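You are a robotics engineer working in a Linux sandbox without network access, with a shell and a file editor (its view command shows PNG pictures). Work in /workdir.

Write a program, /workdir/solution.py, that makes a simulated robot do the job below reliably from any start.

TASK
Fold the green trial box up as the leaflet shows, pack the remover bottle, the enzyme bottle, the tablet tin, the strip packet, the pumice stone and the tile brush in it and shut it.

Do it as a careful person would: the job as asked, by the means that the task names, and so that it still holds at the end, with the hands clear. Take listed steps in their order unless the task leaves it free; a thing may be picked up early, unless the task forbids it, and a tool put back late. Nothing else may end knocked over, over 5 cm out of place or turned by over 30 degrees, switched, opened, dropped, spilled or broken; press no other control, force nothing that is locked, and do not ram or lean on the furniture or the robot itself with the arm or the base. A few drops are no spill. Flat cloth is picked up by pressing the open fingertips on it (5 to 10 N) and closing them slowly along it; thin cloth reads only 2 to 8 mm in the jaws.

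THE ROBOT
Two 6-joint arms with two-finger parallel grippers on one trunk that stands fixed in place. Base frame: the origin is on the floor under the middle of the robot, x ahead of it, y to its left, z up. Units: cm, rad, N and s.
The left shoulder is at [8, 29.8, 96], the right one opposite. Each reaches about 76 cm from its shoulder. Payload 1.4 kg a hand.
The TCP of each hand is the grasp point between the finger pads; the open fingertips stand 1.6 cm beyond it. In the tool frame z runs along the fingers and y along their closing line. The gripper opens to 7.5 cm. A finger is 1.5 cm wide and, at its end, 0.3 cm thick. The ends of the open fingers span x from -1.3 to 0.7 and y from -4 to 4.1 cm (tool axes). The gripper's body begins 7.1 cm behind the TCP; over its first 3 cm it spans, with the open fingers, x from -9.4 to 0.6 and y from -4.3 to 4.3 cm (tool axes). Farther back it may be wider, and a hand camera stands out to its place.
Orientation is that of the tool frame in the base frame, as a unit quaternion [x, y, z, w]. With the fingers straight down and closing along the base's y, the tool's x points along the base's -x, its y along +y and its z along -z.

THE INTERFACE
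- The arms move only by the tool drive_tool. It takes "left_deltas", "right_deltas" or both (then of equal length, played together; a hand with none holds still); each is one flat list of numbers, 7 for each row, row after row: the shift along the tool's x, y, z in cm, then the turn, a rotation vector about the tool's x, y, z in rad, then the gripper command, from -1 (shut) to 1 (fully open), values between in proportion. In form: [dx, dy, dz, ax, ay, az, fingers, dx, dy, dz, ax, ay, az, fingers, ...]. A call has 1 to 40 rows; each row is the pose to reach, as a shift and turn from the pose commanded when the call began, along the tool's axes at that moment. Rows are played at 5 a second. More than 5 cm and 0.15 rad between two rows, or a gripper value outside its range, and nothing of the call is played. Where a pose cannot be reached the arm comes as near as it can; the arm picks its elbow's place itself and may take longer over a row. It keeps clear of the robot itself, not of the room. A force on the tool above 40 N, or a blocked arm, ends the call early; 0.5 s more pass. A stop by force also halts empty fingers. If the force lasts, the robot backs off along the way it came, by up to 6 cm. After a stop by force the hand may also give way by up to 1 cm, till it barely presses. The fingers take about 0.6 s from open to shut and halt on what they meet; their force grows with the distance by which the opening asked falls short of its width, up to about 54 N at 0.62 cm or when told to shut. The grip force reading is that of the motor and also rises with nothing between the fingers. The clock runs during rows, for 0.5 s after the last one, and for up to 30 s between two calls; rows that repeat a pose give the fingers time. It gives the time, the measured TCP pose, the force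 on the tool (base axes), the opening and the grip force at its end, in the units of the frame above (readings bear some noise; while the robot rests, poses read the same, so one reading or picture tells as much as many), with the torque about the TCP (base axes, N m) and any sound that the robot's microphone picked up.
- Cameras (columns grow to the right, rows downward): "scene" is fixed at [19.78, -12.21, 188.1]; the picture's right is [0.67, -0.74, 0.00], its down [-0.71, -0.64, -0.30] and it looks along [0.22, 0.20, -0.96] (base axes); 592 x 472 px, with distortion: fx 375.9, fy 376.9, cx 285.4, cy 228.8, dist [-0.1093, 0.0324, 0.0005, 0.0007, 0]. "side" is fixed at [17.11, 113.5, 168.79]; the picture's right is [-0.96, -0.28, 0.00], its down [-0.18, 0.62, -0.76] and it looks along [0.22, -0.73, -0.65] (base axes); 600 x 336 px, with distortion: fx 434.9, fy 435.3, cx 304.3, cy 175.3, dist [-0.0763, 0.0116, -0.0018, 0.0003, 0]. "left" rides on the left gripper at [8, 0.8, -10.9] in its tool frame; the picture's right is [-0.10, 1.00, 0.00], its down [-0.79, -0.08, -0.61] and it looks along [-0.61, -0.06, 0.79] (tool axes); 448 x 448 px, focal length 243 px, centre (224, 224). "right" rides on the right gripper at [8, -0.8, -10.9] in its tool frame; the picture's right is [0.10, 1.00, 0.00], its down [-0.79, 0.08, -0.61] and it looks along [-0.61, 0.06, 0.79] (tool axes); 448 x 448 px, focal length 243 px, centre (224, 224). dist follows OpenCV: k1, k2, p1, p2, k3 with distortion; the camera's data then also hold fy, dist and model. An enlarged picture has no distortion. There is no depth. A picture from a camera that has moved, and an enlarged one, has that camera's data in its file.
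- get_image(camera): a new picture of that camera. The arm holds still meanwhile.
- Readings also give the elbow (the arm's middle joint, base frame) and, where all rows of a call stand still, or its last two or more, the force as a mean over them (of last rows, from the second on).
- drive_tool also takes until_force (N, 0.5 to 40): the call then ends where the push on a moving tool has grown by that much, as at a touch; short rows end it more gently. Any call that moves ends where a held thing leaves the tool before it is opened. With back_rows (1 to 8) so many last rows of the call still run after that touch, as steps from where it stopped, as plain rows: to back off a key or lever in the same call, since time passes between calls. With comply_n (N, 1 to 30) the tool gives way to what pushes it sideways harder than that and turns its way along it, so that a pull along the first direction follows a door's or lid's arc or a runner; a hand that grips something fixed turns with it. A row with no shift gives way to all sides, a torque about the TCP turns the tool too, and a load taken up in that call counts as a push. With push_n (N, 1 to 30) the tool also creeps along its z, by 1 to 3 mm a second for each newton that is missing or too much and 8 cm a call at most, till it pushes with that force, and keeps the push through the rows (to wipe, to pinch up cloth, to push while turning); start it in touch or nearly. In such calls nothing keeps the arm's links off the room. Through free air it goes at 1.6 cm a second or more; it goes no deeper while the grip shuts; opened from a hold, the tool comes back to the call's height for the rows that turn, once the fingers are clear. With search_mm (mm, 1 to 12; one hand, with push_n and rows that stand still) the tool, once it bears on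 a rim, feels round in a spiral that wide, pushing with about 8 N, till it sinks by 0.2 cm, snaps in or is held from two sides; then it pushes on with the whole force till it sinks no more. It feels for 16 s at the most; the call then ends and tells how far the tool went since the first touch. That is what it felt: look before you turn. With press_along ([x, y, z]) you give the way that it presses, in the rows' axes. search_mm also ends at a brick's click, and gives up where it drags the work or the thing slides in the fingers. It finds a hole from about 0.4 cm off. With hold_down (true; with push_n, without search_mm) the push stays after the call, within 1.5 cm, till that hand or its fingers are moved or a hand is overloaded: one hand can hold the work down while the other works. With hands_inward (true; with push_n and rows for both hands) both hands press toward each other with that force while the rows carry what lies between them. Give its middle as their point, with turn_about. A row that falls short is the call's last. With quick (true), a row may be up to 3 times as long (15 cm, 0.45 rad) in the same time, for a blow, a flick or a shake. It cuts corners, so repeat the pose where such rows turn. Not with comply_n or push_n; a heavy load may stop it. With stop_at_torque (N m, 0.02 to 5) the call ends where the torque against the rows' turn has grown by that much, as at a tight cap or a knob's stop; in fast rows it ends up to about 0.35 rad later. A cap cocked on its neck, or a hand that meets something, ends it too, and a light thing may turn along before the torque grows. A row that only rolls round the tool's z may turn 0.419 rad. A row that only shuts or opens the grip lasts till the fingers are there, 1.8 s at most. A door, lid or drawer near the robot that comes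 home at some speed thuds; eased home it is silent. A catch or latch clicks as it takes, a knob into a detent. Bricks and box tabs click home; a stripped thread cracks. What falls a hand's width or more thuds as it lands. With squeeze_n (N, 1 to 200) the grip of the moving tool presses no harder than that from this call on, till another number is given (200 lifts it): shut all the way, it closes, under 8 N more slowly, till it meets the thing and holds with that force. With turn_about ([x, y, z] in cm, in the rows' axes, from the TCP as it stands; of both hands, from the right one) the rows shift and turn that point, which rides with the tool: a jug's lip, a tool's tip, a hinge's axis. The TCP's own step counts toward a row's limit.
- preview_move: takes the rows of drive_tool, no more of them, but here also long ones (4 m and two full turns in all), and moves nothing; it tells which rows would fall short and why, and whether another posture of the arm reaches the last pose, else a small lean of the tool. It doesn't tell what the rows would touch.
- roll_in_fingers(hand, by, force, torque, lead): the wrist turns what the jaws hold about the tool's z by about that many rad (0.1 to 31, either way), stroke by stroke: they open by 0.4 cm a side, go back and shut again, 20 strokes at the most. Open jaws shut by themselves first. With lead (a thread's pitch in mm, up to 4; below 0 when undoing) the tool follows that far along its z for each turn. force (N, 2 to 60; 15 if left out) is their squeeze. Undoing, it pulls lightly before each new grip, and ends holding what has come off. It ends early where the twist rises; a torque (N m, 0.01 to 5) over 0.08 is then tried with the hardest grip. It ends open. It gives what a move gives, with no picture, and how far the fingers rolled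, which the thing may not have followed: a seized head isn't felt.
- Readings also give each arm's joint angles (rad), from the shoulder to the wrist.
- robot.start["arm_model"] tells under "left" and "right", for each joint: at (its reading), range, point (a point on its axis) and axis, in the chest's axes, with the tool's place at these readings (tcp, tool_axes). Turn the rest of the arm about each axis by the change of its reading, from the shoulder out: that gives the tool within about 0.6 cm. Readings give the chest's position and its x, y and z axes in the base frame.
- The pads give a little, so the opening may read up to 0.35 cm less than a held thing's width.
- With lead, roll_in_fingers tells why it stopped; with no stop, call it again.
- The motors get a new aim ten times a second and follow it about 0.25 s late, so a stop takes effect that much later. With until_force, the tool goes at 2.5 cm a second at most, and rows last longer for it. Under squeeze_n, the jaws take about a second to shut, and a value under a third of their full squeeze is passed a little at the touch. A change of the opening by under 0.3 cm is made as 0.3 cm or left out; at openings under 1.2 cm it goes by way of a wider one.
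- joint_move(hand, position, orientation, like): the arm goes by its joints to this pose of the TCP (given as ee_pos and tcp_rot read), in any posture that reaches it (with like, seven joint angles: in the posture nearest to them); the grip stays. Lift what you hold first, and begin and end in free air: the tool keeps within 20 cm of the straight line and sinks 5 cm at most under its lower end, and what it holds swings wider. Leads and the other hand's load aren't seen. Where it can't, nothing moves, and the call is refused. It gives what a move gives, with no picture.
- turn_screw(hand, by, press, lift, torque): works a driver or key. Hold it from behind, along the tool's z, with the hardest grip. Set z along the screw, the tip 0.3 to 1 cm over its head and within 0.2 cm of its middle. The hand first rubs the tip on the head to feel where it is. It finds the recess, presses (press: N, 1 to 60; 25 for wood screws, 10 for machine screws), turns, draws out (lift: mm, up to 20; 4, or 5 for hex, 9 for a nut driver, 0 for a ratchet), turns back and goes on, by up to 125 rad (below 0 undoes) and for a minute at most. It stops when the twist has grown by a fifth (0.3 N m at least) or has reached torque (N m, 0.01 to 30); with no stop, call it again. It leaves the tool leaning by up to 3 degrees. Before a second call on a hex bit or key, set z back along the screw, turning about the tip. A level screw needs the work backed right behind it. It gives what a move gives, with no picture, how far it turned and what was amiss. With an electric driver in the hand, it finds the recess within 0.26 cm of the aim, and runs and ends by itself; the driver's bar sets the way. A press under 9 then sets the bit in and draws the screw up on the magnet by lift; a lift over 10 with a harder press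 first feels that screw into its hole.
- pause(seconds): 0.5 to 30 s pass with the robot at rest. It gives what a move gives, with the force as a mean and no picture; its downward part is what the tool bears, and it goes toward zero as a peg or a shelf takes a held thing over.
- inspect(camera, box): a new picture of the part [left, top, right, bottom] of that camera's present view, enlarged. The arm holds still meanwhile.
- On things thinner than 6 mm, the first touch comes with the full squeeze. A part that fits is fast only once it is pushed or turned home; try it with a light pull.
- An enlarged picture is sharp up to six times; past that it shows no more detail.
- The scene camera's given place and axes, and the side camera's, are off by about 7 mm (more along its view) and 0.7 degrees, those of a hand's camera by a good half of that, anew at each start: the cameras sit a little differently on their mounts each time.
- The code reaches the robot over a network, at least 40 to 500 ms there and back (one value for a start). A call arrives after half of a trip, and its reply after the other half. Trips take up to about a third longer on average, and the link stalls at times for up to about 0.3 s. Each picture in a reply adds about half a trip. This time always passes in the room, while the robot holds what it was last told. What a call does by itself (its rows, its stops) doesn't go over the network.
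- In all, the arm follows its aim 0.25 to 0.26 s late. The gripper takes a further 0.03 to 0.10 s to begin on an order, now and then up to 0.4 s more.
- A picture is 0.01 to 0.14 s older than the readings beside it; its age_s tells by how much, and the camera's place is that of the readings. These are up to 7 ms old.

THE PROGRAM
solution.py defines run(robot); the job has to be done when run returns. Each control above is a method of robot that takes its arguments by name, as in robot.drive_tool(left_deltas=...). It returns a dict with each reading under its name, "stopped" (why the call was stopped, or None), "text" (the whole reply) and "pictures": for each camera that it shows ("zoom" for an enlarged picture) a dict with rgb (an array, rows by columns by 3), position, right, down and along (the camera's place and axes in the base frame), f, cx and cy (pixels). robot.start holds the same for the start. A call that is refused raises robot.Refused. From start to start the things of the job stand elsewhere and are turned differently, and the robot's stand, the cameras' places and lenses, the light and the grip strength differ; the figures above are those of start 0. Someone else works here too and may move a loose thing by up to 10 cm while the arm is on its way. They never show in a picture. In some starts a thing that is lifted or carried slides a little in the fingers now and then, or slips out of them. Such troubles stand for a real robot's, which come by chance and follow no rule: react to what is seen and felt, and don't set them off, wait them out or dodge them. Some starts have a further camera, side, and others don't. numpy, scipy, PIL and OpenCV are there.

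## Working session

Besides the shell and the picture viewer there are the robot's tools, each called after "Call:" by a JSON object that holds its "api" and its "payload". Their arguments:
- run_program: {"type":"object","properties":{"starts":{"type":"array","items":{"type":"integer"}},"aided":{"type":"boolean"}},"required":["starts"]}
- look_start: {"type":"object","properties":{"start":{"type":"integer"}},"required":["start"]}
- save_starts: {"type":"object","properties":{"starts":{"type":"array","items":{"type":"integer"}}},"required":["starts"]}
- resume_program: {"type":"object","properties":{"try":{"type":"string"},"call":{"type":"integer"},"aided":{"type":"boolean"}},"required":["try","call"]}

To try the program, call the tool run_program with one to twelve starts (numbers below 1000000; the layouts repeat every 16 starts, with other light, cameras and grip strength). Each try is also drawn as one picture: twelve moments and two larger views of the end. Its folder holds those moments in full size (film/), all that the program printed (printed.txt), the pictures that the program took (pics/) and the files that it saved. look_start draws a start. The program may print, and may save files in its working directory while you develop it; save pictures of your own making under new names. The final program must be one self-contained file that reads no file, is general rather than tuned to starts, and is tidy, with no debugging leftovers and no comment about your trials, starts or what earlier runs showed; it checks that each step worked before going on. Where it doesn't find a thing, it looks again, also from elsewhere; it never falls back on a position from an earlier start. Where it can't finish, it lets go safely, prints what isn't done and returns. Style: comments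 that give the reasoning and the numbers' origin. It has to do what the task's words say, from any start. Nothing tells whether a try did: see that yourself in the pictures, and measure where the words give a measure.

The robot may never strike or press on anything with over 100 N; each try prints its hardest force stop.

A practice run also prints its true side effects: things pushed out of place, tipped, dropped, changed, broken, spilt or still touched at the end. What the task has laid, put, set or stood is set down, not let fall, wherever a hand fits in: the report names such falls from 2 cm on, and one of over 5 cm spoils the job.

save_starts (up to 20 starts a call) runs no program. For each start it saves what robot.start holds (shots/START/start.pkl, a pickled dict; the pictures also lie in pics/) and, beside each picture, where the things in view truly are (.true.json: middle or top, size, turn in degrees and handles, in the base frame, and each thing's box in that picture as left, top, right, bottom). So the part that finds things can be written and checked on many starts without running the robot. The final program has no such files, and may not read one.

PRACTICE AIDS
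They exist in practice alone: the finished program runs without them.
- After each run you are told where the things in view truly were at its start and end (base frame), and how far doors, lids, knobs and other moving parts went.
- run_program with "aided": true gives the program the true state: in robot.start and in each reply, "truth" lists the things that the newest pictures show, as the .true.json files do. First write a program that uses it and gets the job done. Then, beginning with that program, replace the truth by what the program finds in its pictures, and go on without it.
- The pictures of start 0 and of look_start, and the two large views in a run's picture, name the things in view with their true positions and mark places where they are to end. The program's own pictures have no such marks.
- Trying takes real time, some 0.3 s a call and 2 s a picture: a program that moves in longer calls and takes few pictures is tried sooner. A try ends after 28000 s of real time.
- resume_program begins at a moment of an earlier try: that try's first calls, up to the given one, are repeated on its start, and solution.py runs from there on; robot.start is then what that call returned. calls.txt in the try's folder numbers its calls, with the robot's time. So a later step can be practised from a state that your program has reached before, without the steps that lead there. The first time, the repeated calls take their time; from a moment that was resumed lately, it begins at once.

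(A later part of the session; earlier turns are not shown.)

```bash
cd /workdir && cat core.py rig.py
```

```text
import re
from collections import namedtuple
from contextlib import suppress
from copy import copy
from itertools import product

import cv2
import numpy as np
from scipy.spatial import cKDTree
from scipy.spatial.distance import cdist
from scipy.spatial.transform import Rotation

HANDS = ("left", "right")
TABLE = 74.0
U, V, UP = np.eye(3)
rad = np.radians


LOG = [lambda *a: None, lambda *a: None]


def log(*a):
    LOG[0](*a)


def peek(*a):
    return LOG[1](*a)


class Trouble(Exception):
    """A step could not be done."""


def unit(v):
    v = np.array(v, float)
    return v / np.linalg.norm(v)


def wrap(angle):
    return (angle + np.pi) % (2 * np.pi) - np.pi


def turn(axis, angle):
    """Rotation matrix about a unit axis (angle in rad)."""
    return rotmat(np.multiply(axis, angle))


def rotvec(R):
    return cv2.Rodrigues(np.ascontiguousarray(R))[0].ravel()


def rotmat(v):
    return cv2.Rodrigues(np.array(v, float))[0]


def cross(a, b):
    return a[..., [1, 2, 0]] * b[..., [2, 0, 1]] - a[..., [2, 0, 1]] * b[..., [1, 2, 0]]


def frame(z, y):
    """Tool orientation with the fingers along z, closing as nearly as possible along y."""
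    z = unit(z)
    y = np.array(y, float)
    y = unit(y - z * (y @ z))
    return np.column_stack([cross(y, z), y, z])


JOINTS = [0, 1, 3, 4, 5, 6]
STIFFNESS = np.array([80, 80, 80, 10, 10, 10.0])
UPRIGHT = np.array([0, 0, 1, 1, 1, 0]) * np.pi / 2
TIP = 1.3


class Arm:
    def __init__(self, model, chest):
        self.at = np.array(model["at"])[JOINTS]
        self.limits = np.array(model["range"])[JOINTS]
        self.points = np.array(model["point"])[JOINTS] + chest
        self.axes = np.array([unit(model["axis"][j]) for j in JOINTS])
        self.tcp = np.array(model["tcp"]) + chest
        self.tool = Rotation.from_matrix(np.array(model["tool_axes"]).T).as_matrix()
        p, self.down, points, axes = self.chain(UPRIGHT)
        self.senses = np.sign((axes * [UP, V, V, V, U, UP]).sum(1))
        wrist = np.r_[points[5][:2], points[4][2]]
        self.wrist = self.down.T @ (wrist - p)
        self.links = np.diff([complex(x, z) for x, _, z in (*points[:4], wrist)])

    def chain(self, q):
        R, t, points, axes = np.eye(3), np.zeros(3), [], []
        for point, axis, angle in zip(self.points, self.axes, q - self.at):
            points.append(R @ point + t)
            axes.append(R @ axis)
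            r = turn(axis, angle)
            t, R = t + R @ (point - r @ point), R @ r
        return R @ self.tcp + t, R @ self.tool, np.array(points), np.array(axes)

    def inverse(self, p, R):
        """Joint angles for a pose, elbow up (None: too far)."""
        x, y, z = p + R @ self.wrist - self.points[0]
        yaw = np.arctan2(y, x)
        M = turn(UP, -yaw) @ R @ self.down.T
        pitch, roll, spin = np.arctan2(M[0, 2], M[2, 2]), -np.arcsin(np.clip(M[1, 2], -1, 1)), np.arctan2(M[1, 0], M[1, 1])
        shoulder, upper, fore, last = self.links
        span = complex(np.hypot(x, y), z) - shoulder - last * np.exp(-1j * pitch)
        bend = (abs(span) ** 2 - abs(upper) ** 2 - abs(fore) ** 2) / (2 * abs(upper) * abs(fore))
        if abs(bend) > 1:
            return None
        elbow = np.angle(fore / upper) + np.arccos(bend)
        lift = np.angle((upper + fore * np.exp(-1j * elbow)) / span)
        return wrap(UPRIGHT + self.senses * [yaw, lift, elbow, pitch - lift - elbow, roll, spin])


HAND_SPHERES = np.array([(*p, 2.2) for p in np.linspace((8.85, 0, -12), (1.06, 0, -10.5), 4)]
                        + [(x, y, -6.3, 1.85) for x in (-8.85, -4.5, -0.2) for y in (-5.3, 0, 5.3)]
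                        + [(-4.4, 0, z, 3.95) for z in (-11, -14, -17)])
FINGER_SPHERES = np.array([(-0.1, 0.15, 0.7, 0.7), (-0.4, 0.4, -1, 1), (-0.5, 0.9, -3, 1.2), (-3.3, 0.7, -3, 1.2)])
PLATE = np.array([-20, -42.1, 79.8]), np.array([15.7, 42.1, 85.0])


def spheres(chain, width):
    p, R, points, _ = chain
    fingers = FINGER_SPHERES + [0, width / 2, 0, 0]
    hand = np.vstack([fingers, fingers * [1, -1, 1, 1], HAND_SPHERES])
    t = np.linspace(0, 1, 7)[:, None]
    centres = np.vstack([hand[:, :3] @ R.T + p, points[4] + t[::3] * (points[3] - points[4]), points[3] + t * (points[2] - points[3])])
    return centres, np.r_[hand[:, 3], [3.95] * 3, [5.55] * 7]


def plate_gap(centres, radii):
    d = np.maximum(PLATE[0] - centres, centres - PLATE[1])
    return (np.linalg.norm(np.maximum(d, 0), axis=1) - radii).min()
from vis import *

NO_FORCE = np.zeros(6)
PARK = np.array([-0.8, 0.1, 1.6, 1.3, 1.57, 0.0])
LAG_MIDDLE = np.array([0, -2, -3, 1, 0, 0]) / 1000
LAG_HALF = np.array([5.5, 27, 16, 11, 13, 13]) / 1000
BACKLASH = np.array([3, 1, 0.5, 1, 2, 1.5]) / 1000
Body = namedtuple("Body", "centres aimed radii slack")
Choice = namedtuple("Choice", "result score margin swept")
NO_CHOICE = Choice(None, -99, -99, None)
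ARM_GAP = 1.2
BALL = np.array([5.5 * unit(d) for d in product((-1, 0, 1), repeat=3) if any(d)])


def mutual_gap(a, b):
    return (np.minimum(cdist(a.centres, b.centres), cdist(a.aimed, b.aimed)) - a.radii[:, None] - b.radii).min()


class Hand(Arm):
    def __init__(self, name, start):
        super().__init__(start["arm_model"][name], np.array(start["chest position"]))
        self.name = name
        self.side = 1 if name == "left" else -1
        self.way = np.zeros(6)
        self.q = np.array(start[name + "_joint angles"])[JOINTS]
        self.goal, self.sent = self.q.copy(), self.q.copy()
        self.opening = self.width = start[name + "_width"]
        self.force, self.felt = NO_FORCE, np.zeros(3)
        self.set_error(np.zeros(18))
        eye, axes = pose_of(start["pictures"][name])
        R = Rotation.from_quat(start[name + "_tcp_rot"]).as_matrix()
        self.mount = R.T @ (eye - start[name + "_ee_pos"]), R.T @ axes
        self.load, self.astray = None, False

    def set_error(self, x):
        self.error = np.array(x)
        self.base_turn, self.camera_turn = rotmat(x[6:9]), rotmat(x[15:18])
        self.base_shift = self.points[0] - self.base_turn @ self.points[0] + x[9:12]

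    def true_chain(self, q):
        p, R, points, axes = self.chain(q + self.error[:6])
        B = self.base_turn
        return B @ p + self.base_shift, B @ R, points @ B.T + self.base_shift, axes @ B.T

    def pose(self, q):
        return self.true_chain(q)[:2]

    def ik(self, p, R):
        q = self.inverse(self.base_turn.T @ (p - self.base_shift), self.base_turn.T @ R)
        return None if q is None else q - self.error[:6]

    def reach(self, p, R):
        """Joint angles for a pose on a line; it may be missed by 1 cm of reach or by 0.1 rad at a stop."""
        for short in (0, 0.5, 1):
            q = self.ik(p - short * unit(p - self.points[1]), R)
            if q is not None and np.abs(np.clip(q, *self.limits.T) - q).max() < 0.1:
                return q
        raise Trouble(f"the {self.name} arm can't reach {np.round(p, 1)}")

    def links_now(self):
        return self.q - self.way * BACKLASH

    def now(self):
        return self.pose(self.links_now())

    def camera(self, q):
        p, R = self.pose(q)
        return p + R @ (self.mount[0] + self.error[12:15]), R @ self.mount[1] @ self.camera_turn

    def push(self, q, load):
        """How far the joints' aims must lie beyond q for the tool to exert this force (N) and moment about the TCP (N cm)."""
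        if not load.any():
            return 0.0
        p, _, points, axes = self.true_chain(q)
        return (cross(axes, p - points) @ load[:3] + axes @ load[3:]) / 100 / STIFFNESS

    def hardness(self, q):
        """Upright stiffness at the TCP (N/cm): the higher, the more the joints' friction upsets a light touch."""
        p, _, points, axes = self.true_chain(q)
        J = cross(axes, p - points).T
        return np.linalg.inv(J / (100 * STIFFNESS) @ J.T)[2, 2]

    def body(self, q, width, force=NO_FORCE):
        """The arm's spheres where they truly are, and where the controller takes its aim to be."""
        aim = q + self.push(q, force)
        chain = self.chain(aim)
        (centres, radii), (aimed, _) = spheres(self.true_chain(q), width), spheres(chain, width)
        stretch = np.abs(self.links[1:3]).sum() - np.linalg.norm(cross(chain[2][3] - chain[2][1], chain[3][1]))
        stops = min(np.minimum(a - self.limits[:, 0], self.limits[:, 1] - a).min() for a in (q, aim)) - 0.03
        return Body(centres, aimed, radii, min(20 * stops, 2 * stretch - 0.5, plate_gap(aimed, radii) - 0.9, plate_gap(centres, radii) + 0.3))

    def body_now(self):
        return self.body(self.goal, self.opening, self.force)

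    def solids(self, whole=True):
        """Convex solids that enclose the fingers and the rest of the hand, and those for the links."""
        p, R, points, _ = self.true_chain(self.links_now())
        half = self.width / 2
        finger = np.array([(x, half + y, z) for xs, ys, z in (((-1.2, 1), (-0.3, 0.6), 1.9), ((-6.5, 1), (-0.3, 2.2), -3), ((-9, 1), (-0.3, 3), -7)) for x in xs for y in ys])
        parts = [finger, finger * [1, -1, 1], list(product((-9.8, 1.2), (-7, 7), (-5, -9)))]
        if whole:
            parts += [list(product((-8.6, 0), (-4.2, 4.2), (-9, -20))), list(product((0, 11), (-2.2, 2.2), (-8.5, -14)))]
        return [np.array(part) @ R.T + p for part in parts] + [np.vstack([a + BALL, b + BALL]) for a, b in zip(points[:4], points[1:5]) if whole]


class Frame:
    """Axes that lie on the table."""

    def __init__(self, x=0.0, y=0.0, yaw=0.0):
        self.place(x, y, yaw)

    def place(self, x, y, yaw):
        self.p, self.yaw, self.R = np.array([x, y, TABLE]), yaw, turn(UP, yaw)

    def at(self, *place):
        return self.p + self.R @ np.array(place, float)

    def local(self, points):
        return (points - self.p) @ self.R


def apart(a, b):
    """How far (cm) two places of the box lie apart at its walls."""
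    return np.linalg.norm(a.p - b.p) + 15 * abs(wrap(a.yaw - b.yaw))


def panel_cloud(outline, spacing=0.9):
    polygon = np.array(outline, np.float32)
    lo, hi = polygon.min(0), polygon.max(0)
    grid = [(u, v) for u in np.linspace(lo[0], hi[0], int((hi[0] - lo[0]) / spacing) + 2)
            for v in np.linspace(lo[1], hi[1], int((hi[1] - lo[1]) / spacing) + 2)]
    return np.array([(u, v, 0) for u, v in grid if cv2.pointPolygonTest(polygon, (float(u), float(v)), True) > -0.2])


PANEL_CLOUDS = {name: panel_cloud(panel[3]) for name, panel in PANELS.items()}


class Box(Frame):
    def __init__(self, x, y, yaw, angles=()):
        super().__init__(x, y, yaw)
        self.angles = dict(angles)

    def seen_from(self, view):
        return view.R.T @ self.R, view.R.T @ (self.p - view.p)

    def plates(self):
        """The panels' corners in the box frame."""
        return faces(np.eye(3), np.zeros(3), panel_poses(self.angles))

    def cloud(self, names=PANELS):
        poses = panel_poses(self.angles)
        return np.vstack([PANEL_CLOUDS[n] @ poses[n][0].T + poses[n][1] for n in names]) @ self.R.T + self.p


class To:
    """A waypoint: where a point of the tool is to be, the tool's orientation, its opening and the force it exerts."""

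    def __init__(self, hand, place, R, point, width, force, rows):
        self.hand, self.place, self.R, self.point = hand, place, R, point
        self.width, self.force, self.rows = width, np.r_[force, cross(R @ point, force)], rows

    def joints(self):
        return self.hand.ik(self.place - self.R @ self.point, self.R)


def leaning(azimuth, tilt, spin):
    """Tool orientation with the hand leaning tilt degrees toward azimuth; spin 0 puts the camera on that side too."""
    return turn(UP, rad(azimuth)) @ turn(V, rad(tilt)) @ turn(UP, rad(spin)) @ frame(-UP, -V)


def tip_corners(width):
    return np.array([(x, s * (width / 2 + t), TIP) for x in (-0.85, 0.65) for t in (0, 0.3) for s in (1, -1)])


def lowest(R, width):
    """The fingertip's corner that is nearest the table, in the tool frame."""
    C = tip_corners(width)
    return C[np.argmin(C @ R[2])]


class Finger:
    """A point of a hand, steered in a frame on the table."""

    def __init__(self, hand, frame, R, width=0.0, point=None):
        self.hand, self.frame, self.R, self.width = hand, frame, R, width
        self.point = lowest(R, width) if point is None else np.array(point, float)
        self.level, self.trim = 0.0, np.zeros(3)

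    def to(self, place, force=(0, 0, 0), rows=1, R=None, width=None, point=None):
        F = self.frame
        return To(self.hand, F.at(*(place + self.trim)) + self.level * UP, F.R @ (self.R if R is None else R),
                  self.point if point is None else np.array(point, float), self.width if width is None else width,
                  F.R @ np.array(force, float), rows)

    def where(self, point=None):
        p, R = self.hand.now()
        return self.frame.local(p + R @ (self.point if point is None else point)) - self.level * UP


class Cloud:
    def __init__(self, *parts):
        self.tree = cKDTree(np.vstack([*parts, [0, 0, -1000]]))

    def gap(self, centres, radii):
        return (self.tree.query(centres, distance_upper_bound=12)[0] - radii).min()


def subdivided(rows):
    """The rows with others put between them, so that no step passes the drive's limits of 5 cm and 0.15 rad."""
    fine = {hand: [(hand.sent, hand.opening, hand.goal, hand.way, hand.force)] for hand in rows}
    for step in zip(*rows.values()):
        parts = 1
        for hand, row in zip(rows, step):
            (p0, R0), (p1, R1) = hand.chain(fine[hand][-1][0])[:2], hand.chain(row[0])[:2]
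            parts = max(parts, int(max(np.linalg.norm(p1 - p0) / 4.6, np.linalg.norm(rotvec(R0.T @ R1)) / 0.14)) + 1)
        for hand, row in zip(rows, step):
            last = fine[hand][-1]
            fine[hand] += [tuple(a + (b - a) * i / parts for a, b in zip(last, row)) for i in range(1, parts + 1)]
    return {hand: r[1:] for hand, r in fine.items()}


class Rig:
    def __init__(self, robot):
        self.robot = robot
        self.hands = {h: Hand(h, robot.start) for h in HANDS}
        self.left, self.right = self.hands["left"], self.hands["right"]
        self.left.other, self.right.other = self.right, self.left
        self.fixed = {c: View(p) for c, p in robot.start["pictures"].items() if c not in HANDS}
        self.box = self.holder = self.edge = self.reply = None
        self.clicks = self.strokes = 0
        self.obstacles, self.items, self.wood = {}, {}, {}
        self.laid, self.tumbled = set(), set()

    def call(self, control, **arguments):
        try:
            reply = getattr(self.robot, control)(**arguments)
        except self.robot.Refused as refusal:
            raise Trouble(f"{control} was refused: {refusal}") from refusal
        self.clicks += str(reply.get("heard")).count("click")
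        return reply

    def read(self, reply):
        self.reply = reply
        for h, hand in self.hands.items():
            hand.q = np.array(reply[h + "_joint angles"])[JOINTS]
            hand.width = reply[h + "_width"]
            hand.felt = np.array(reply.get(h + "_mean force", reply[h + "_wrist_force"]))

    def pause(self, seconds):
        self.read(self.call("pause", seconds=seconds))

    def play(self, paths, rest=2, **options):
        """paths: hand -> rows of (joint angles, opening, force)."""
        count = max(map(len, paths.values())) + rest
        rows = {}
        for hand, path in paths.items():
            last, way, rows[hand] = hand.links_now(), hand.way, []
            for q, width, force in path + [path[-1]] * (count - len(path)):
                way = np.clip(way + (q - last) / 0.002, -1, 1)
                sent = q + LAG_MIDDLE + way * (LAG_HALF + BACKLASH) + hand.push(q, force)
                rows[hand].append((np.clip(sent, hand.limits[:, 0] + 0.005, hand.limits[:, 1] - 0.005), width, q, way, force))
                last = q
        while rows[hand]:
            rows = self.send(subdivided(rows), options)

    def send(self, rows, options):
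        """Play as many of the rows as one call takes; returns those that are left."""
        deltas = {}
        for hand, r in rows.items():
            p0, R0 = hand.chain(hand.sent)[:2]
            flat = []
            for row in r[:40]:
                p, R = hand.chain(row[0])[:2]
                flat += [*(R0.T @ (p - p0)), *rotvec(R0.T @ R), np.clip(row[1] / 3.75 - 1, -1, 1)]
            deltas[hand.name + "_deltas"] = [float(x) for x in flat]
        reply = self.call("drive_tool", **deltas, **options)
        self.read(reply)
        stopped, row = reply["stopped"], re.search(r"row (\d+)", reply["stopped"] or "")
        played = int(row[1]) if row else 40
        for hand, r in rows.items():
            hand.sent, hand.opening, hand.goal, hand.way, hand.force = r[:played][-1]
        left = {hand: r[played:] for hand, r in rows.items()}
        short = [f"{k}: {v}" for k, v in reply.items() if "out of reach" in k]
        (stopped or short) and log("STOP", stopped, short, [(h.name, h.felt, round(mutual_gap(h.body_now(), h.other.body_now()), 1), round(h.body_now().slack, 1)) for h in self.hands.values()])
        if stopped:
            # A stop sets the commanded poses of both hands to the measured ones.
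            count = max(map(len, left.values())) + 1
            for hand in self.hands.values():
                rest = [(hand.sent, hand.opening, hand.goal, hand.way, hand.force)] + left.get(hand, [])
                left[hand] = rest + rest[-1:] * (count - len(rest))
                hand.sent, hand.goal, hand.force, hand.astray = hand.q.copy(), hand.q.copy(), NO_FORCE, True
            # Card that gives way between the fingers is taken for a thing that has dropped out of them.
            if "left the tool" not in stopped or any(hand.load is not None for hand in rows):
                raise Trouble(stopped)
        for hand in rows:
            hand.astray |= any(line.startswith(hand.name) for line in short)
        if any(float(cm) > 1.5 for line in short for cm in re.findall(r"short by ([\d.]+) cm", line)):
            raise Trouble("a pose was out of reach")
        return left

    def line(self, hand, waypoints, speed):
        (p, R), width, force, point, rows = hand.pose(hand.goal), hand.opening, hand.force, waypoints[0].point, []
        place = p + R @ point
        for w in waypoints:
            spin = rotvec(R.T @ w.R)
            n = max(w.rows, int(np.ceil(max(np.linalg.norm(w.place - place), 12 * np.linalg.norm(spin)) / (speed / 5) - 1e-6)))
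            for t in np.arange(1, n + 1) / n:
                r = R @ rotmat(t * spin)
                q = hand.reach(place + t * (w.place - place) - r @ (point + t * (w.point - point)), r)
                rows.append((q, width + t * (w.width - width), force + t * (w.force - force)))
            place, R, width, force, point = w.place, w.R, w.width, w.force, w.point
        return rows

    def move(self, *waypoints, speed=8.0, **options):
        """Straight lines through the waypoints of one or both hands; speed in cm/s."""
        ways = {}
        for w in waypoints:
            ways.setdefault(w.hand, []).append(w)
        self.play({hand: self.line(hand, w, speed) for hand, w in ways.items()}, **options)

    def swing(self, routes, width):
        """Move in joint space through free air; routes: hand -> joint angles to pass through."""
        paths = {}
        for hand, stops in routes.items():
            paths[hand], last = [], hand.goal
            for q in stops:
                n = int(np.max(np.abs(q - last) / [.09, .09, .1, .13, .13, .135])) + 1
                steps = np.arange(1, n + 1) / n
                if q is stops[-1]:
                    steps = 1 - (1 - np.arange(1, n + 4) / (n + 3)) ** 1.5
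                paths[hand] += [(last + t * (q - last), width, NO_FORCE) for t in steps]
                last = q
        self.play(paths, rest=2)

    def surroundings(self):
        return Cloud(*self.obstacles.values(), *([self.box.cloud()] if self.box else []))

    def travel(self, hand, q, width=None):
        """Swing to q by the first of several routes that keeps clear of everything."""
        width = hand.opening if width is None else width
        wide = max(width, hand.opening)
        cloud, other = self.surroundings(), hand.other.body_now()

        def gaps(q):
            centres, _, radii, slack = body = hand.body(q, wide)
            if hand.load is not None:
                p, R = hand.pose(q)
                centres, radii = np.vstack([centres, hand.load @ R.T + p]), np.r_[radii, [1.0] * len(hand.load)]
            return np.array([cloud.gap(centres, radii), (centres[:, 2] - radii).min() - TABLE, mutual_gap(body, other) - 1, slack + 1.5])

        ends = [(end, np.minimum(gaps(end) - 0.3, 2.0)) for end in (hand.goal, q)]

        def shortfall(stops, enough):
            worst = 0.0
            for a, b in zip([hand.goal] + stops, stops):
                for t in np.linspace(0, 1, int(np.abs(b - a).max() / 0.05) + 2)[1:]:
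                    at = a + t * (b - a)
                    need = np.minimum(*(least + 5 * np.abs(at - end).max() for end, least in ends))
                    worst = max(worst, (np.minimum(need, 2.0) - gaps(at)).max())
                    if worst > enough:
                        return worst
            return worst

        def lifted(q, height, back):
            p, R = hand.pose(q)
            above = hand.ik(p + height * UP - back * R[:, 2], R)
            return [] if above is None else [np.clip(above, hand.limits[:, 0] + 0.06, hand.limits[:, 1] - 0.06)]

        def routes():
            yield []
            rng = np.random.default_rng(0)
            high = (hand.goal + q) / 2 * [1, 0, 0, 0, 0.5, 1] + [0, 0.05, 1.5, 1.0, 0.785, 0]
            for middle in [[], [high]] + [[high + rng.normal(0, [.4, .2, .3, .4, .3, .3])] for _ in range(25)]:
                for height, back in ((3, 3), (8, 0), (2, 8), (15, 0)):
                    yield lifted(hand.goal, height, back) + middle + lifted(q, height, back)

        best = 1e9, None
        for via in routes():
            best = min(best, (shortfall(via + [q], best[0]), via + [q]), key=lambda b: b[0])
            if best[0] <= 0:
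                break
        log("   travel", hand.name, q, "vias", len(best[1]) - 1, "short", round(best[0], 1))
        if best[0] > 2.0:
            raise Trouble(f"the {hand.name} arm has no free way")
        self.swing({hand: best[1]}, width)
        if (hand.astray or np.abs(hand.q - q).max() > 0.06) and hand.body_now().slack > 1:
            self.realign(hand)

    def realign(self, hand):
        """Rows count from the commanded pose, which a stop leaves unknown: a joint move sets it anew."""
        p, R = hand.chain(hand.sent)[:2]
        self.read(self.call("joint_move", hand=hand.name, position=p.tolist(), like=np.insert(hand.sent, 2, 0).tolist(),
                            orientation=Rotation.from_matrix(R).as_quat().tolist()))
        log("realign", 1000 * (hand.q - hand.goal))
        hand.astray = False

    def go(self, waypoint):
        q = waypoint.joints()
        if q is None or waypoint.hand.body(q, waypoint.width).slack < -1:
            raise Trouble(f"the {waypoint.hand.name} arm can't reach {np.round(waypoint.place, 1)}")
        other = waypoint.hand.other
        if not (self.holder and self.holder.hand is other) and mutual_gap(waypoint.hand.body(q, waypoint.width), other.body_now()) < 6:
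            self.park(other)
        self.travel(waypoint.hand, q, waypoint.width)

    def park(self, hand):
        if np.abs(hand.goal - PARK).max() > 0.05:
            self.travel(hand, PARK)

    def back_off(self):
        """After trouble: stop pushing, let go of the card, and draw both hands back along their fingers."""
        hands = sorted(self.hands.values(), key=lambda hand: bool(self.holder) and self.holder.hand is hand)
        self.holder = None
        for hand in hands:
            (p, R), hand.goal, hand.load = hand.now(), hand.links_now(), None
            here = To(hand, p, R, np.zeros(3), max(hand.opening, min(hand.width + 2, 7.5)), np.zeros(3), 4)
            for way in (UP - 6 * R[:, 2], 6 * UP, 2 * UP - 2 * R[:, 2]) if np.abs(hand.goal - PARK).max() > 0.2 else ():
                with suppress(Trouble):
                    self.move(here, To(hand, p + way, R, np.zeros(3), here.width, np.zeros(3), 1), squeeze_n=200)
                    break
        for hand in hands + hands[:1]:
            with suppress(Trouble):
                self.park(hand)

    def station(self, x, y, yaw, angles=()):
        """A place for the box, given relative to where the arms really stand."""
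        postures = [(hand, hand.inverse(np.array([40, 0, 77]), leaning(180, 0, 0))) for hand in self.hands.values()]
        shift = np.mean([hand.pose(q)[0] - hand.chain(q)[0] for hand, q in postures], 0)
        leaflet = self.obstacles["leaflet"]
        foot = leaflet[np.abs(leaflet[:, 1]) < 15, 0].min(initial=99)
        return Box(min(x + shift[0], foot - 15), y + shift[1], rad(yaw), angles)

    def look(self, camera, box=None):
        if box is None:
            reply = self.call("get_image", camera=camera)
        else:
            reply = self.call("inspect", camera=camera, box=[int(b) for b in box])
        view = View(next(iter(reply["pictures"].values())), self.wood.get(camera, WOOD))
        view.camera = camera
        if camera in HANDS:
            view.q = self.hands[camera].links_now()
            view.p, view.R = self.hands[camera].camera(view.q)
        else:
            view.p, view.R = self.fixed[camera].p, self.fixed[camera].R
        view.hide([np.array(list(product(*zip(*PLATE)))), *(solid for hand in self.hands.values() for solid in hand.solids(hand.name != camera))])
        return view

    def zoom(self, camera, points, margin=10):
        whole = self.fixed[camera]
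        px = whole.project(points)
        return self.look(camera, [*np.clip(px.min(0) - margin, 0, whole.size - 60), *np.clip(px.max(0) + margin, 60, whole.size)])


class Site:
    """What a step's hands have to keep clear of: the walls may be touched by the fingers only."""

    def __init__(self, obstacles, walls=(), other=None):
        self.obstacles, self.walls, self.other = Cloud(*obstacles), Cloud(*walls), other

    def rate(self, cost, result, waypoints):
        """The least room (cm) that these waypoints leave to stops, plate, table and obstacles, and what that is worth."""
        least, bodies = 9.0, []
        for w in waypoints:
            q = w.joints()
            if q is None:
                return NO_CHOICE
            centres, _, radii, slack = body = w.hand.body(q, w.width, w.force)
            least = min(least, slack, (centres[8:, 2] - radii[8:]).min() - TABLE - 0.3)
            if least > -1.5:
                least = min(least, self.obstacles.gap(centres, radii) - 0.5, self.walls.gap(centres[8:], radii[8:]),
                            mutual_gap(body, self.other) - ARM_GAP if self.other else 9)
            if least <= -1.5:
                return NO_CHOICE
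            bodies.append(body)
        swept = Body(*(np.concatenate(part) for part in list(zip(*bodies))[:3]), least)
        return Choice(result, worth(least) - cost, least, swept)

    def rank(self, options):
        """options: (cost, result, waypoints)."""
        return sorted((c for c in (self.rate(*o) for o in options) if c.result is not None), key=lambda c: -c.score)

    def choose(self, options):
        best = NO_CHOICE
        for option in sorted(options, key=lambda o: o[0]):
            if -option[0] <= best.score:
                break
            best = max(best, self.rate(*option), key=lambda c: c.score)
        return best


def chosen(choice, what):
    log("PLAN", what, round(choice.score, 1), round(choice.margin, 1))
    if choice.result is None:
        raise Trouble(f"the hands find no room to {what}")
    return choice.result


def worth(margin):
    return -2 * max(1.5 - margin, 0) - 8 * max(-margin, 0)


def pair(firsts, seconds, cost=lambda a, b: 0):
    """The best two choices, one of each ranked list, that keep clear of each other."""
    best = NO_CHOICE
    for a in firsts:
        for b in seconds:
            if a.score + b.score <= best.score:
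                break
            score = a.score + b.score - cost(a.result, b.result)
            if score > best.score:
                gap = mutual_gap(a.swept, b.swept) - ARM_GAP
                if gap > -1 and score + worth(gap) > best.score:
                    best = Choice((a.result, b.result), score + worth(gap), min(a.margin, b.margin, gap), None)
    return best
```

```bash
cd /workdir && cat fold.py
```

```text
from things import *

SIDES = {1: "far", -1: "near"}


def ramp(out, lean, slant, flip):
    """Tool orientation with one pad facing the box as a ramp; slant leans the hand along the edge, camera first."""
    tilt = turn(np.cross(UP, out), rad(lean))
    return frame(tilt @ turn(out, -flip * rad(slant)) @ -UP, tilt @ out * flip)


def pad_side(R, out):
    """Which finger (the sign of the tool's y) lies toward out."""
    return np.sign(R[:, 1] @ out)


class Arc:
    """A fingertip's way round a crease: angles (degrees) count from out toward over; radii is a table of (angle, radius)."""

    def __init__(self, hinge, out, over, *radii):
        self.hinge, self.out, self.over, self.radii = hinge, out, over, np.array(radii).T

    def ray(self, angle):
        return np.cos(rad(angle)) * self.out + np.sin(rad(angle)) * self.over

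    def at(self, angle, beyond=0.0):
        return self.hinge + (np.interp(angle, *self.radii) + beyond) * self.ray(angle)

    def angle(self, place):
        d = place - self.hinge
        return 90 + np.degrees(np.arctan2(-d @ self.out, d @ self.over))


def sweep(rig, finger, arc, goal, force, most, step=14):
    """Push a panel round its crease. Each aim lies just ahead of where the finger has really got to, and the push grows while it lags."""
    angle, more, stuck = arc.angle(finger.where()), 0.0, 0
    while angle < goal - 3 and stuck < 2:
        aim = min(angle + step, goal)
        rig.move(finger.to(arc.at(aim), force(angle) + more * arc.ray(angle + 90)), rest=1)
        last, angle = angle, arc.angle(finger.where())
        log("    sweep %.0f more %.1f" % (angle, more), finger.where() - arc.at(angle), finger.hand.felt)
        stuck += more >= most and angle < last + 2
        more = np.clip(more + 2.5 * (0.7 - (angle - last) / (aim - last)), -2, most)
    return angle


def raised(box, *stages):
    """Points of the panels that stand off the table, now and at these further stages of folding."""
    points = np.vstack([Box(*box.p[:2], box.yaw, {**box.angles, **stage}).cloud() for stage in ({}, *stages)])
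    return points[points[:, 2] > TABLE + 0.7]


def holders(rig, hand, box, spots, force, walls):
    """Ranked ways for this hand to press the box down at one of the spots."""
    def options():
        for azimuth, tilt, spin in product(range(0, 360, 45), (10, 22, 34, 46), (-100, -50, 0, 50, 100)):
            finger = Finger(hand, box, leaning(azimuth, tilt, spin))
            for u, v in spots:
                press = finger.to((u, v, 0.3), force)
                q = press.joints()
                give = 1 if q is None else np.abs(hand.push(q, press.force)[3:]).max()
                if give < 0.18 and press.place[0] > rig.edge + 1.5:
                    yield (tilt / 40) ** 2 + abs(spin) / 300 + 5 * give, (finger, np.array([u, v, 0.0]), force), [press]
    return Site([*rig.obstacles.values(), walls]).rank(options())


def hold(rig, finger, spot, force):
    rig.go(finger.to(spot + 5 * UP))
    rig.move(finger.to(spot + UP), finger.to(spot + 0.2 * UP, rows=3), finger.to(spot + 0.2 * UP, force, 4))
    rig.holder, finger.spot = finger, spot
    log("  hold", finger.hand.name, spot, finger.where() - spot, finger.hand.felt)
    if finger.hand.felt[2] < 0.4 * -force[2]:
        finger.hand.astray = True
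        raise Trouble(f"the {finger.hand.name} hand doesn't bear on the box")


def let_go(rig):
    if rig.holder:
        finger, rig.holder = rig.holder, None
        place = finger.where()
        rig.move(finger.to(place, rows=3), finger.to(place + 6 * UP))


def with_holder(rig, what, hand, workers, spots, force, walls):
    """The best of these ways for one hand to work while the other holds the box down, which it then does."""
    if rig.holder and rig.holder.hand is hand.other and cdist([rig.holder.spot[:2]], spots).min() < 3:
        choice = pair(workers, [Choice(rig.holder, 0, 9, hand.other.body_now())])
        if choice.margin > 0:
            return chosen(choice, what)[0]
    let_go(rig)
    worker, holder = chosen(pair(workers, holders(rig, hand.other, rig.box, spots, force, walls)), what)
    hold(rig, *holder)
    return worker


def approach(rig, waypoint, *folds):
    """Go to the start of a step and take a last look from there: the plan holds only while the box is about where it was."""
    rig.go(waypoint)
    posture = waypoint.hand.goal
    if observe(rig, *folds) > 2.5:
        raise Trouble("the box has been moved")
    if not np.array_equal(posture, waypoint.hand.goal):
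        rig.go(waypoint)


def touch_down(rig, finger, place):
    """Set a fingertip on the table, which tells its true level; returns the force to keep it there, none if the table ends short of it.

    The joints' friction makes it land up to 1 cm off: then it hops once.
    """
    for _ in range(2):
        rig.move(finger.to(place + UP), finger.to(place - 0.2 * UP, rows=4), finger.to(place - 0.2 * UP, -3 * UP, 2))
        miss = finger.where() - place
        log("  down", miss, "level", round(finger.level, 2))
        if finger.level + miss[2] < -0.9:
            finger.level, finger.trim = -0.3, np.zeros(3)
            rig.move(finger.to(place + UP), finger.to(place, rows=4))
            return 0
        finger.level += min(miss[2], 1)
        if np.linalg.norm(miss[:2]) < 0.65:
            break
        finger.trim = -0.5 * miss * (U + V)
        rig.move(finger.to(place + 2 * UP))
    finger.trim = np.zeros(3)
    return 3


def stroke(finger, arc, radius, angle, push, lift, ease, down=3):
    """Waypoints that lift a flat panel by a fingertip's friction on its cut edge, and let it spring back; the forces are eased to that share at the top."""
    def edge(share, push=0.0, lift=0.0, rows=1, beyond=0.0):
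        return finger.to(arc.hinge + (radius + beyond) * arc.ray(share * angle), lift * UP - push * arc.out, rows)
    return [edge(0, 0.3 * push, -down, 3), edge(0, push, -down, 4), edge(0, push, -down), edge(0, push, 0, 2), edge(0.4, push, lift, 7),
            edge(1, ease * push, ease * lift, 7), edge(1, ease * push, ease * lift, 2), edge(1, rows=5, beyond=1.5)]


def pry(rig, finger, arc, radius, *how):
    down = touch_down(rig, finger, arc.hinge + (radius + (1.15, 1.15, 1.5, 0.9, 1.8)[rig.strokes % 5]) * arc.out)
    rig.strokes += 1
    rig.move(*stroke(finger, arc, radius, *how, down))
    peek("pried")


def side_arc(hinge, out):
    return Arc(hinge, out, UP, (0, 4.95), (22, 4.75), (55, 4.6), (80, 4.1), (140, 4.2))


def side_workers(rig, hand, box, s):
    out = s * U

    def options():
        for v, slant, flip, lean in product((7, 3.5, 0, -3.5, -7), (0, 15, 30, 42), (1, -1), (18, 12)):
            finger, arc = Finger(hand, box, ramp(out, lean, slant, flip), 7.5), side_arc(10.15 * out + v * V, out)
            landing = finger.to(arc.at(0, 1.2) - 0.2 * UP, -3 * UP)
            if landing.joints() is not None:
                pushing = stroke(finger, arc, 5.15, 34, 16, 5.5, 0.85)
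                over = [finger.to(arc.at(a), push * arc.ray(a + 90)) for a, push in ((60, 4.5), (100, 4.5), (148, 12))]
                off_table = np.clip(rig.edge + 2 - landing.place[0], 0, 2)
                cost = hand.hardness(landing.joints()) / 3 + (18 - lean) / 6 + 5 * off_table
                yield cost, (finger, arc), [landing, pushing[2], *pushing[4:6], *over]
    return Site(rig.obstacles.values(), [raised(box)]).rank(options())


def plan_side(rig, box, s):
    name, best = SIDES[s], NO_CHOICE
    walls = raised(box, {name: 60}, {name: 100}, {name: 135})
    for hand in rig.hands.values():
        workers = side_workers(rig, hand, box, s)
        if workers:
            spots = [(-s * u, -hand.side * v) for u in (2, 6) for v in (6, 2, -2)]
            best = max(best, pair(workers, holders(rig, hand.other, box, spots, 8 * s * U - 21 * UP, walls),
                                  lambda worker, holder: abs(worker[1].hinge[1] - holder[1][1]) / 6), key=lambda c: c.score)
    return best


def fold_side(rig, s):
    name, out = SIDES[s], s * U
    (finger, arc), holder = chosen(plan_side(rig, rig.box, s), f"raise the {name} side")
    log("side", finger.hand.name, arc.hinge, finger.R[:, 0], finger.R[:, 2])
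    hold(rig, *holder)
    hover, rig.strokes = finger.to(arc.at(0, 1) + 5.5 * UP), 0
    approach(rig, hover)
    while (angle := rig.box.angles.get(name, 0)) < 13:
        if rig.strokes == 6:
            raise Trouble(f"the {name} side slips off the finger")
        pry(rig, finger, arc, 5.15, 34, 16 + 0.4 * rig.strokes, 5.5, 0.85)
        approach(rig, hover, name)
    if angle < 45:
        under = angle - 11
        rig.move(finger.to(arc.at(under, 1.2), rows=4), finger.to(arc.at(under), rows=4), finger.to(arc.at(under), -6 * out, 3),
                 *(finger.to(arc.at(under + a), -push * out + 2 * UP, 3) for a, push in ((8, 7), (18, 7), (30, 4.5))))
    else:
        rig.move(finger.to(arc.at(angle - 22, 2)), finger.to(arc.at(angle - 5), 3 * arc.ray(angle + 90), 4))
    log("  engaged", round(arc.angle(finger.where())), finger.where() - arc.hinge, finger.hand.felt)
    if arc.angle(finger.where()) > angle + 50:
        rig.box.angles[name] = 0
        raise Trouble(f"the finger missed the {name} side")
    if sweep(rig, finger, arc, 132, lambda a: 4 * arc.ray(a + 90) - np.interp(a, (30, 60), (3, 0)) * arc.ray(a), 5) > 120:
        for push in (12, 15, 18):
            rig.move(finger.to(arc.at(148), push * arc.ray(238), 5))
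            log("  overbent", push, round(arc.angle(finger.where())), finger.where() - arc.at(148), finger.hand.felt)
            if arc.angle(finger.where()) > 145:
                break
        if arc.angle(finger.where()) < 168:
            rig.pause(10)
        peek("overbent", name)
    rig.move(*(finger.to(arc.at(a), rows=2) for a in np.arange(min(arc.angle(finger.where()) - 10, 135), 60, -15)), finger.to(arc.hinge + 3 * out + 8 * UP))
    rig.box.angles.update({name: 90, ear_name(s, 1): -25, ear_name(s, -1): -25})
    let_go(rig)


def plan_carry(rig, box, target):
    def options():
        for hand, s, v, slant, flip in product(rig.hands.values(), SIDES, (-3, 0, 3, 6), (0, 20), (1, -1)):
            R, grip = ramp(s * U, 0, slant, flip), np.array([10.15 * s, v, 3.4])
            here, there = Finger(hand, box, R, 4.0, (0, 0, 0)), Finger(hand, target, R, 4.0, (0, 0, 0))
            if box.angles.get(SIDES[s], 0) > 70:
                yield abs(v - 5) / 6 + slant / 50, (here, there, grip, s), [here.to(grip + 0.5 * s * U), here.to(grip + 5 * UP), there.to(grip), there.to(grip + 5 * UP)]
    return Site(rig.obstacles.values()).choose(options())


def carry_box(rig, target):
    """Slide the blank to another place by one of its raised sides."""
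    box = rig.box
    here, there, grip, s = chosen(plan_carry(rig, box, target), "move the blank")
    free = grip + 0.3 * s * U
    rig.park(here.hand.other)
    approach(rig, here.to(free + 5 * UP))
    rig.move(here.to(free), here.to(grip, width=0, rows=5), rest=3)
    log("  gripped", here.hand.name, grip, here.hand.width)
    if here.hand.width < 0.08:
        raise Trouble("the fingers missed the side")
    grip[1] = here.where()[1]
    rig.move(there.to(grip + 0.2 * UP, width=0), there.to(grip, width=0), speed=5)
    rig.move(there.to(grip + (grip - there.where()) * (U + V), width=0, rows=3))
    log("  carried", there.where() - grip)
    box.place(*target.p[:2], target.yaw)
    rig.move(there.to(free, rows=4), there.to(free + 5 * UP))


def overhang(R, side, direction):
    """How far a fingertip stands out from its pad's end in a level direction, and how much farther the finger does for each cm above."""
    edges = np.array([(x, side * y, -1) for x in (-1, 0) for y in (0, 0.27)]) @ R.T
    corners = np.array([(x, side * y, 0) for x in (-0.75, 0.75) for y in (0, 0.3)]) @ R.T
    return (corners @ direction).max(), max(0, (edges @ direction / np.maximum(edges[:, 2], 0.1)).max())


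def ear_name(s, e):
    return SIDES[s] + (" back ear" if e > 0 else " front ear")


def fold_ear(rig, s, e):
    box, out, name, hand = rig.box, s * U, ear_name(s, e), rig.left if e > 0 else rig.right
    hinge = np.array([s * (10.15 + 1.8 / np.tan(rad(box.angles[SIDES[s]]))), 8.8 * e, 1.8])
    arc, start = Arc(hinge, e * V, -out, (0, 4.2), (60, 4.2), (100, 3.8)), -66

    def reach(finger, angle):
        tip, slope = overhang(finger.R, pad_side(finger.R, out), arc.ray(angle + 90))
        return tip + 3.2 * slope, slope

    def place(finger, angle):
        return arc.at(angle) - reach(finger, angle)[0] * arc.ray(angle + 90)

    def options():
        for lean, slant, flip, twist in product((0, 8), (0, 15, 30), (1, -1), (-20, 0, 20)):
            R = turn(UP, rad(twist)) @ ramp(out, lean, slant, flip)
            finger = Finger(hand, box, R, 7.5, (-0.1, 3.75 * pad_side(R, out), TIP))
            cost = sum(reach(finger, a)[0] for a in (0, 0, 0, 25, 50, 100, 155)) / 2 + 15 * max(reach(finger, a)[1] for a in (15, 40))
            yield cost, finger, [finger.to(place(finger, start) + 4.5 * UP), *(finger.to(place(finger, a)) for a in (start, 45, 100, 155))]
    walls = raised(box, {name: 90})
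    finger = with_holder(rig, f"fold the {name}", hand, Site(rig.obstacles.values(), [walls]).rank(options()), [(0, -14 * e), (-4, -14 * e)], -12 * UP, walls)
    log("ear", name, finger.R[:, 0], finger.R[:, 2], [round(reach(finger, a)[1], 2) for a in (0, 15, 40)])
    approach(rig, finger.to(place(finger, start) + 4.5 * UP))
    rig.move(finger.to(place(finger, start) + 4.5 * UP), finger.to(place(finger, start), rows=7), rest=1)
    if finger.where()[2] > 3:
        raise Trouble(f"the finger has landed on the {name}")
    box.angles[name] = 40
    rig.move(*(finger.to(place(finger, a), arc.ray(a + 90)) for a in np.linspace(start + 20, 155, 11)), rest=12)
    log("  at", finger.where() - place(finger, 155), hand.felt)
    peek("held", name)
    reached = min(arc.angle(finger.where()), 150)
    rig.move(*(finger.to(place(finger, a)) for a in np.linspace(reached - 15, reached / 2, 4)), finger.to(place(finger, reached / 2 - 5) + 5.5 * UP))
    box.angles.update({name: 0.56 * reached, SIDES[s]: 85})


def nudge_side(rig, s):
    """Folding its ears leaves a side leaning out, where the crease's friction keeps it: push it upright till the ears meet the floor."""
    box, out, hand = rig.box, s * U, rig.right

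    def options():
        for v, lean, slant, flip in product((-6, -3, 0, 3, 6), (5, -8, -20), (0, 15, 30), (1, -1)):
            R = ramp(out, lean, slant, flip)
            finger, place = Finger(hand, box, R, 5.0, (0, 2.5 * pad_side(R, out), TIP)), (10.3 + 0.03 * max(-lean, 0)) * out + v * V + 3.4 * UP
            path = [finger.to(place + 2.8 * out + 4 * UP), finger.to(place + 2.8 * out), finger.to(place, -3 * out)]
            yield slant / 30 + abs(lean - 5) / 20, (finger, place), path
    finger, place = with_holder(rig, f"right the {SIDES[s]} side", hand, Site(rig.obstacles.values(), [raised(box)]).rank(options()), [(0, 4)], -16 * UP, raised(box))
    approach(rig, finger.to(place + 2.8 * out + 4 * UP))
    rig.move(finger.to(place + 2.8 * out), finger.to(place, -3 * out, 5), rest=4)
    log("  nudged", finger.where() - place)
    peek("nudged", SIDES[s])
    rig.move(finger.to(place + 2.5 * out, rows=4), finger.to(place + 2.5 * out + 4 * UP))
    box.angles[SIDES[s]] = 88


def raise_front(rig):
    """Pry the blank's front end off the table, slide a pad under it as a ramp, and lift it upright."""
    box, hand = rig.box, rig.right

    def options():
        for u, slant, flip, lean in product((0, -2.5, 2.5), (0, 15, 30), (1, -1), (45, 38)):
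            steep, flat = (Finger(hand, box, ramp(-V, a, slant, flip), 7.5) for a in (18, lean))
            arc = Arc(np.array([u, -9.15, 0]), -V, UP, (0, 7.4))
            edge = arc.at(0, 3.74)
            q = steep.to(edge).joints()
            if q is not None:
                path = [steep.to(edge - 1.3 * V), steep.to(edge, 12 * V), flat.to(edge - V), *(flat.to(arc.at(a)) for a in (0, 45, 95))]
                yield hand.hardness(q) / 3 + (45 - lean) / 7 + slant / 30, (steep, flat, arc, edge), path
    steep, flat, arc, edge = with_holder(rig, "raise the front", hand, Site(rig.obstacles.values(), [raised(box)]).rank(options()),
                                         [(u, 4) for u in (-3, 0, 3)], -6 * V - 20 * UP, raised(box, {"front": 45}, {"front": 90}))
    log("front", edge, flat.R[:, 0], flat.R[:, 2])
    rig.strokes = 0
    for push in (12, 13.5, 15):
        approach(rig, steep.to(edge - V + 4 * UP), "front")
        if box.angles["front"] < 16:
            pry(rig, steep, arc, 11.14, 38, push, 4, 0.9)
        flat.level = steep.level
        rig.move(flat.to(edge - 1.2 * V + UP), flat.to(edge - V, -3 * UP, 4))
        flat.level += np.clip(flat.where()[2], -1, 1)
        rig.move(flat.to(edge + 0.1 * UP, rows=3), flat.to(arc.at(0) + 0.3 * UP, 3.6 * V + 1.6 * UP, 8))
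        log("  under", flat.where() - arc.at(0), hand.felt)
        if flat.where()[1] > edge[1] + 1.5:
            break
        rig.move(flat.to(edge - V + 0.3 * UP, rows=6), flat.to(edge - 2 * V + 3 * UP))
    else:
        raise Trouble("the finger doesn't get under the front")
    rig.move(*(flat.to(arc.at(a), 3 * arc.ray(a + 90)) for a in range(15, 88, 12)), rest=14)
    log("  up", flat.where() - arc.at(87))
    peek("held", "front")
    rig.move(*(flat.to(arc.at(a)) for a in (75, 60, 45)), flat.to(arc.at(35, 5)))
    box.angles.update(front=46, top=11)


def roll_over(rig):
    box, hand = rig.box, rig.right
    arc, start = Arc(-9.15 * V, -V, UP, (0, 9.7)), min(box.angles["front"], 50) - 18
    course = [(*arc.at(a)[1:], 3, 20, (a - 50) / 20 * arc.ray(a + 90)) for a in (start, 65, 90)]
    course += [(-7.6, 9.3, 5, 15, (0, 2.5, -2)), (-6.2, 8.2, 6, 8, (0, 1, -4)), (-5.5, 6.8, 5.6, 4, (0, 0, -5)), (-5.3, 5.4, 5, 0, (0, -1, -6)),
               (-5.4, 4.0, 4.3, 0, (0, -1, -6)), (-5.6, 2.5, 3.9, 0, (0, 0, -6)), (-5.7, 1.1, 3.8, -3, (0, 0, -4)), (-7.0, 1.2, 2.9, -10, (0, 0, -2)),
               (-8.4, 1.2, 1.25, -15, (0, 0, 0))]

    def options():
        for u, slant, flip in product((0, -2), (0, 12, 24), (1, -1)):
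            finger = Finger(hand, box, ramp(-V, 0, slant, flip))

            def to(v, z, width, lean, force=(0, 0, 0), rows=3, u=u, finger=finger, slant=slant, flip=flip):
                return finger.to((u, v, z), force, rows, ramp(-V, lean, slant, flip), width, (-0.1, pad_side(finger.R, V) * width / 2, TIP))
            yield abs(u) / 4 + slant / 24, to, [to(*c) for c in course[1::2]]
    to = with_holder(rig, "roll the inner wall over", hand, Site(rig.obstacles.values()).rank(options()), [(u, v) for u in (-3, 0, 3) for v in (4, 7.5)],
                     -16 * UP, raised(box, {"front": 90}, {"front": 90, "top": 90}))
    approach(rig, to(*arc.at(start, 3)[1:], 3, 20))
    rig.clicks, tips = 0, Finger(hand, box, np.eye(3), 0.0, (0, 0, TIP))
    rig.move(*(to(*c) for c in course), rest=4)
    log("  shut", tips.where(), hand.width, hand.felt, rig.clicks)
    peek("shut", "front", "top", "inner")
    rig.move(to(-8.4, 1.0, 1.25, -15, -16 * UP), to(-8.4, 1.0, 1.6, -15, -12 * UP), rest=3)
    log("  drag", tips.where(), hand.width, hand.felt, rig.clicks)
    rig.move(to(-8.3, 1.0, 1.95, -15, -5 * UP), to(-8.0, 1.2, 2.8, -12), rest=3)
    rig.move(to(-7.4, 1.4, 2.8, 0), to(-7.4, 7.2, 2.8, 0), to(-8.55, 7.2, 0, 0), to(-8.55, 6.0, 0, 0))
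    v = -17.1 - tips.where()[1]
    rig.move(to(v, 5.6, 0, 0, -16 * UP, 5), rest=4)
    log("  pressed", tips.where(), hand.felt, rig.clicks)
    rig.move(to(v, 5.6, 0, 0), to(v, 9, 0, 0))
    box.angles.update(front=90, top=86, inner=94)
```

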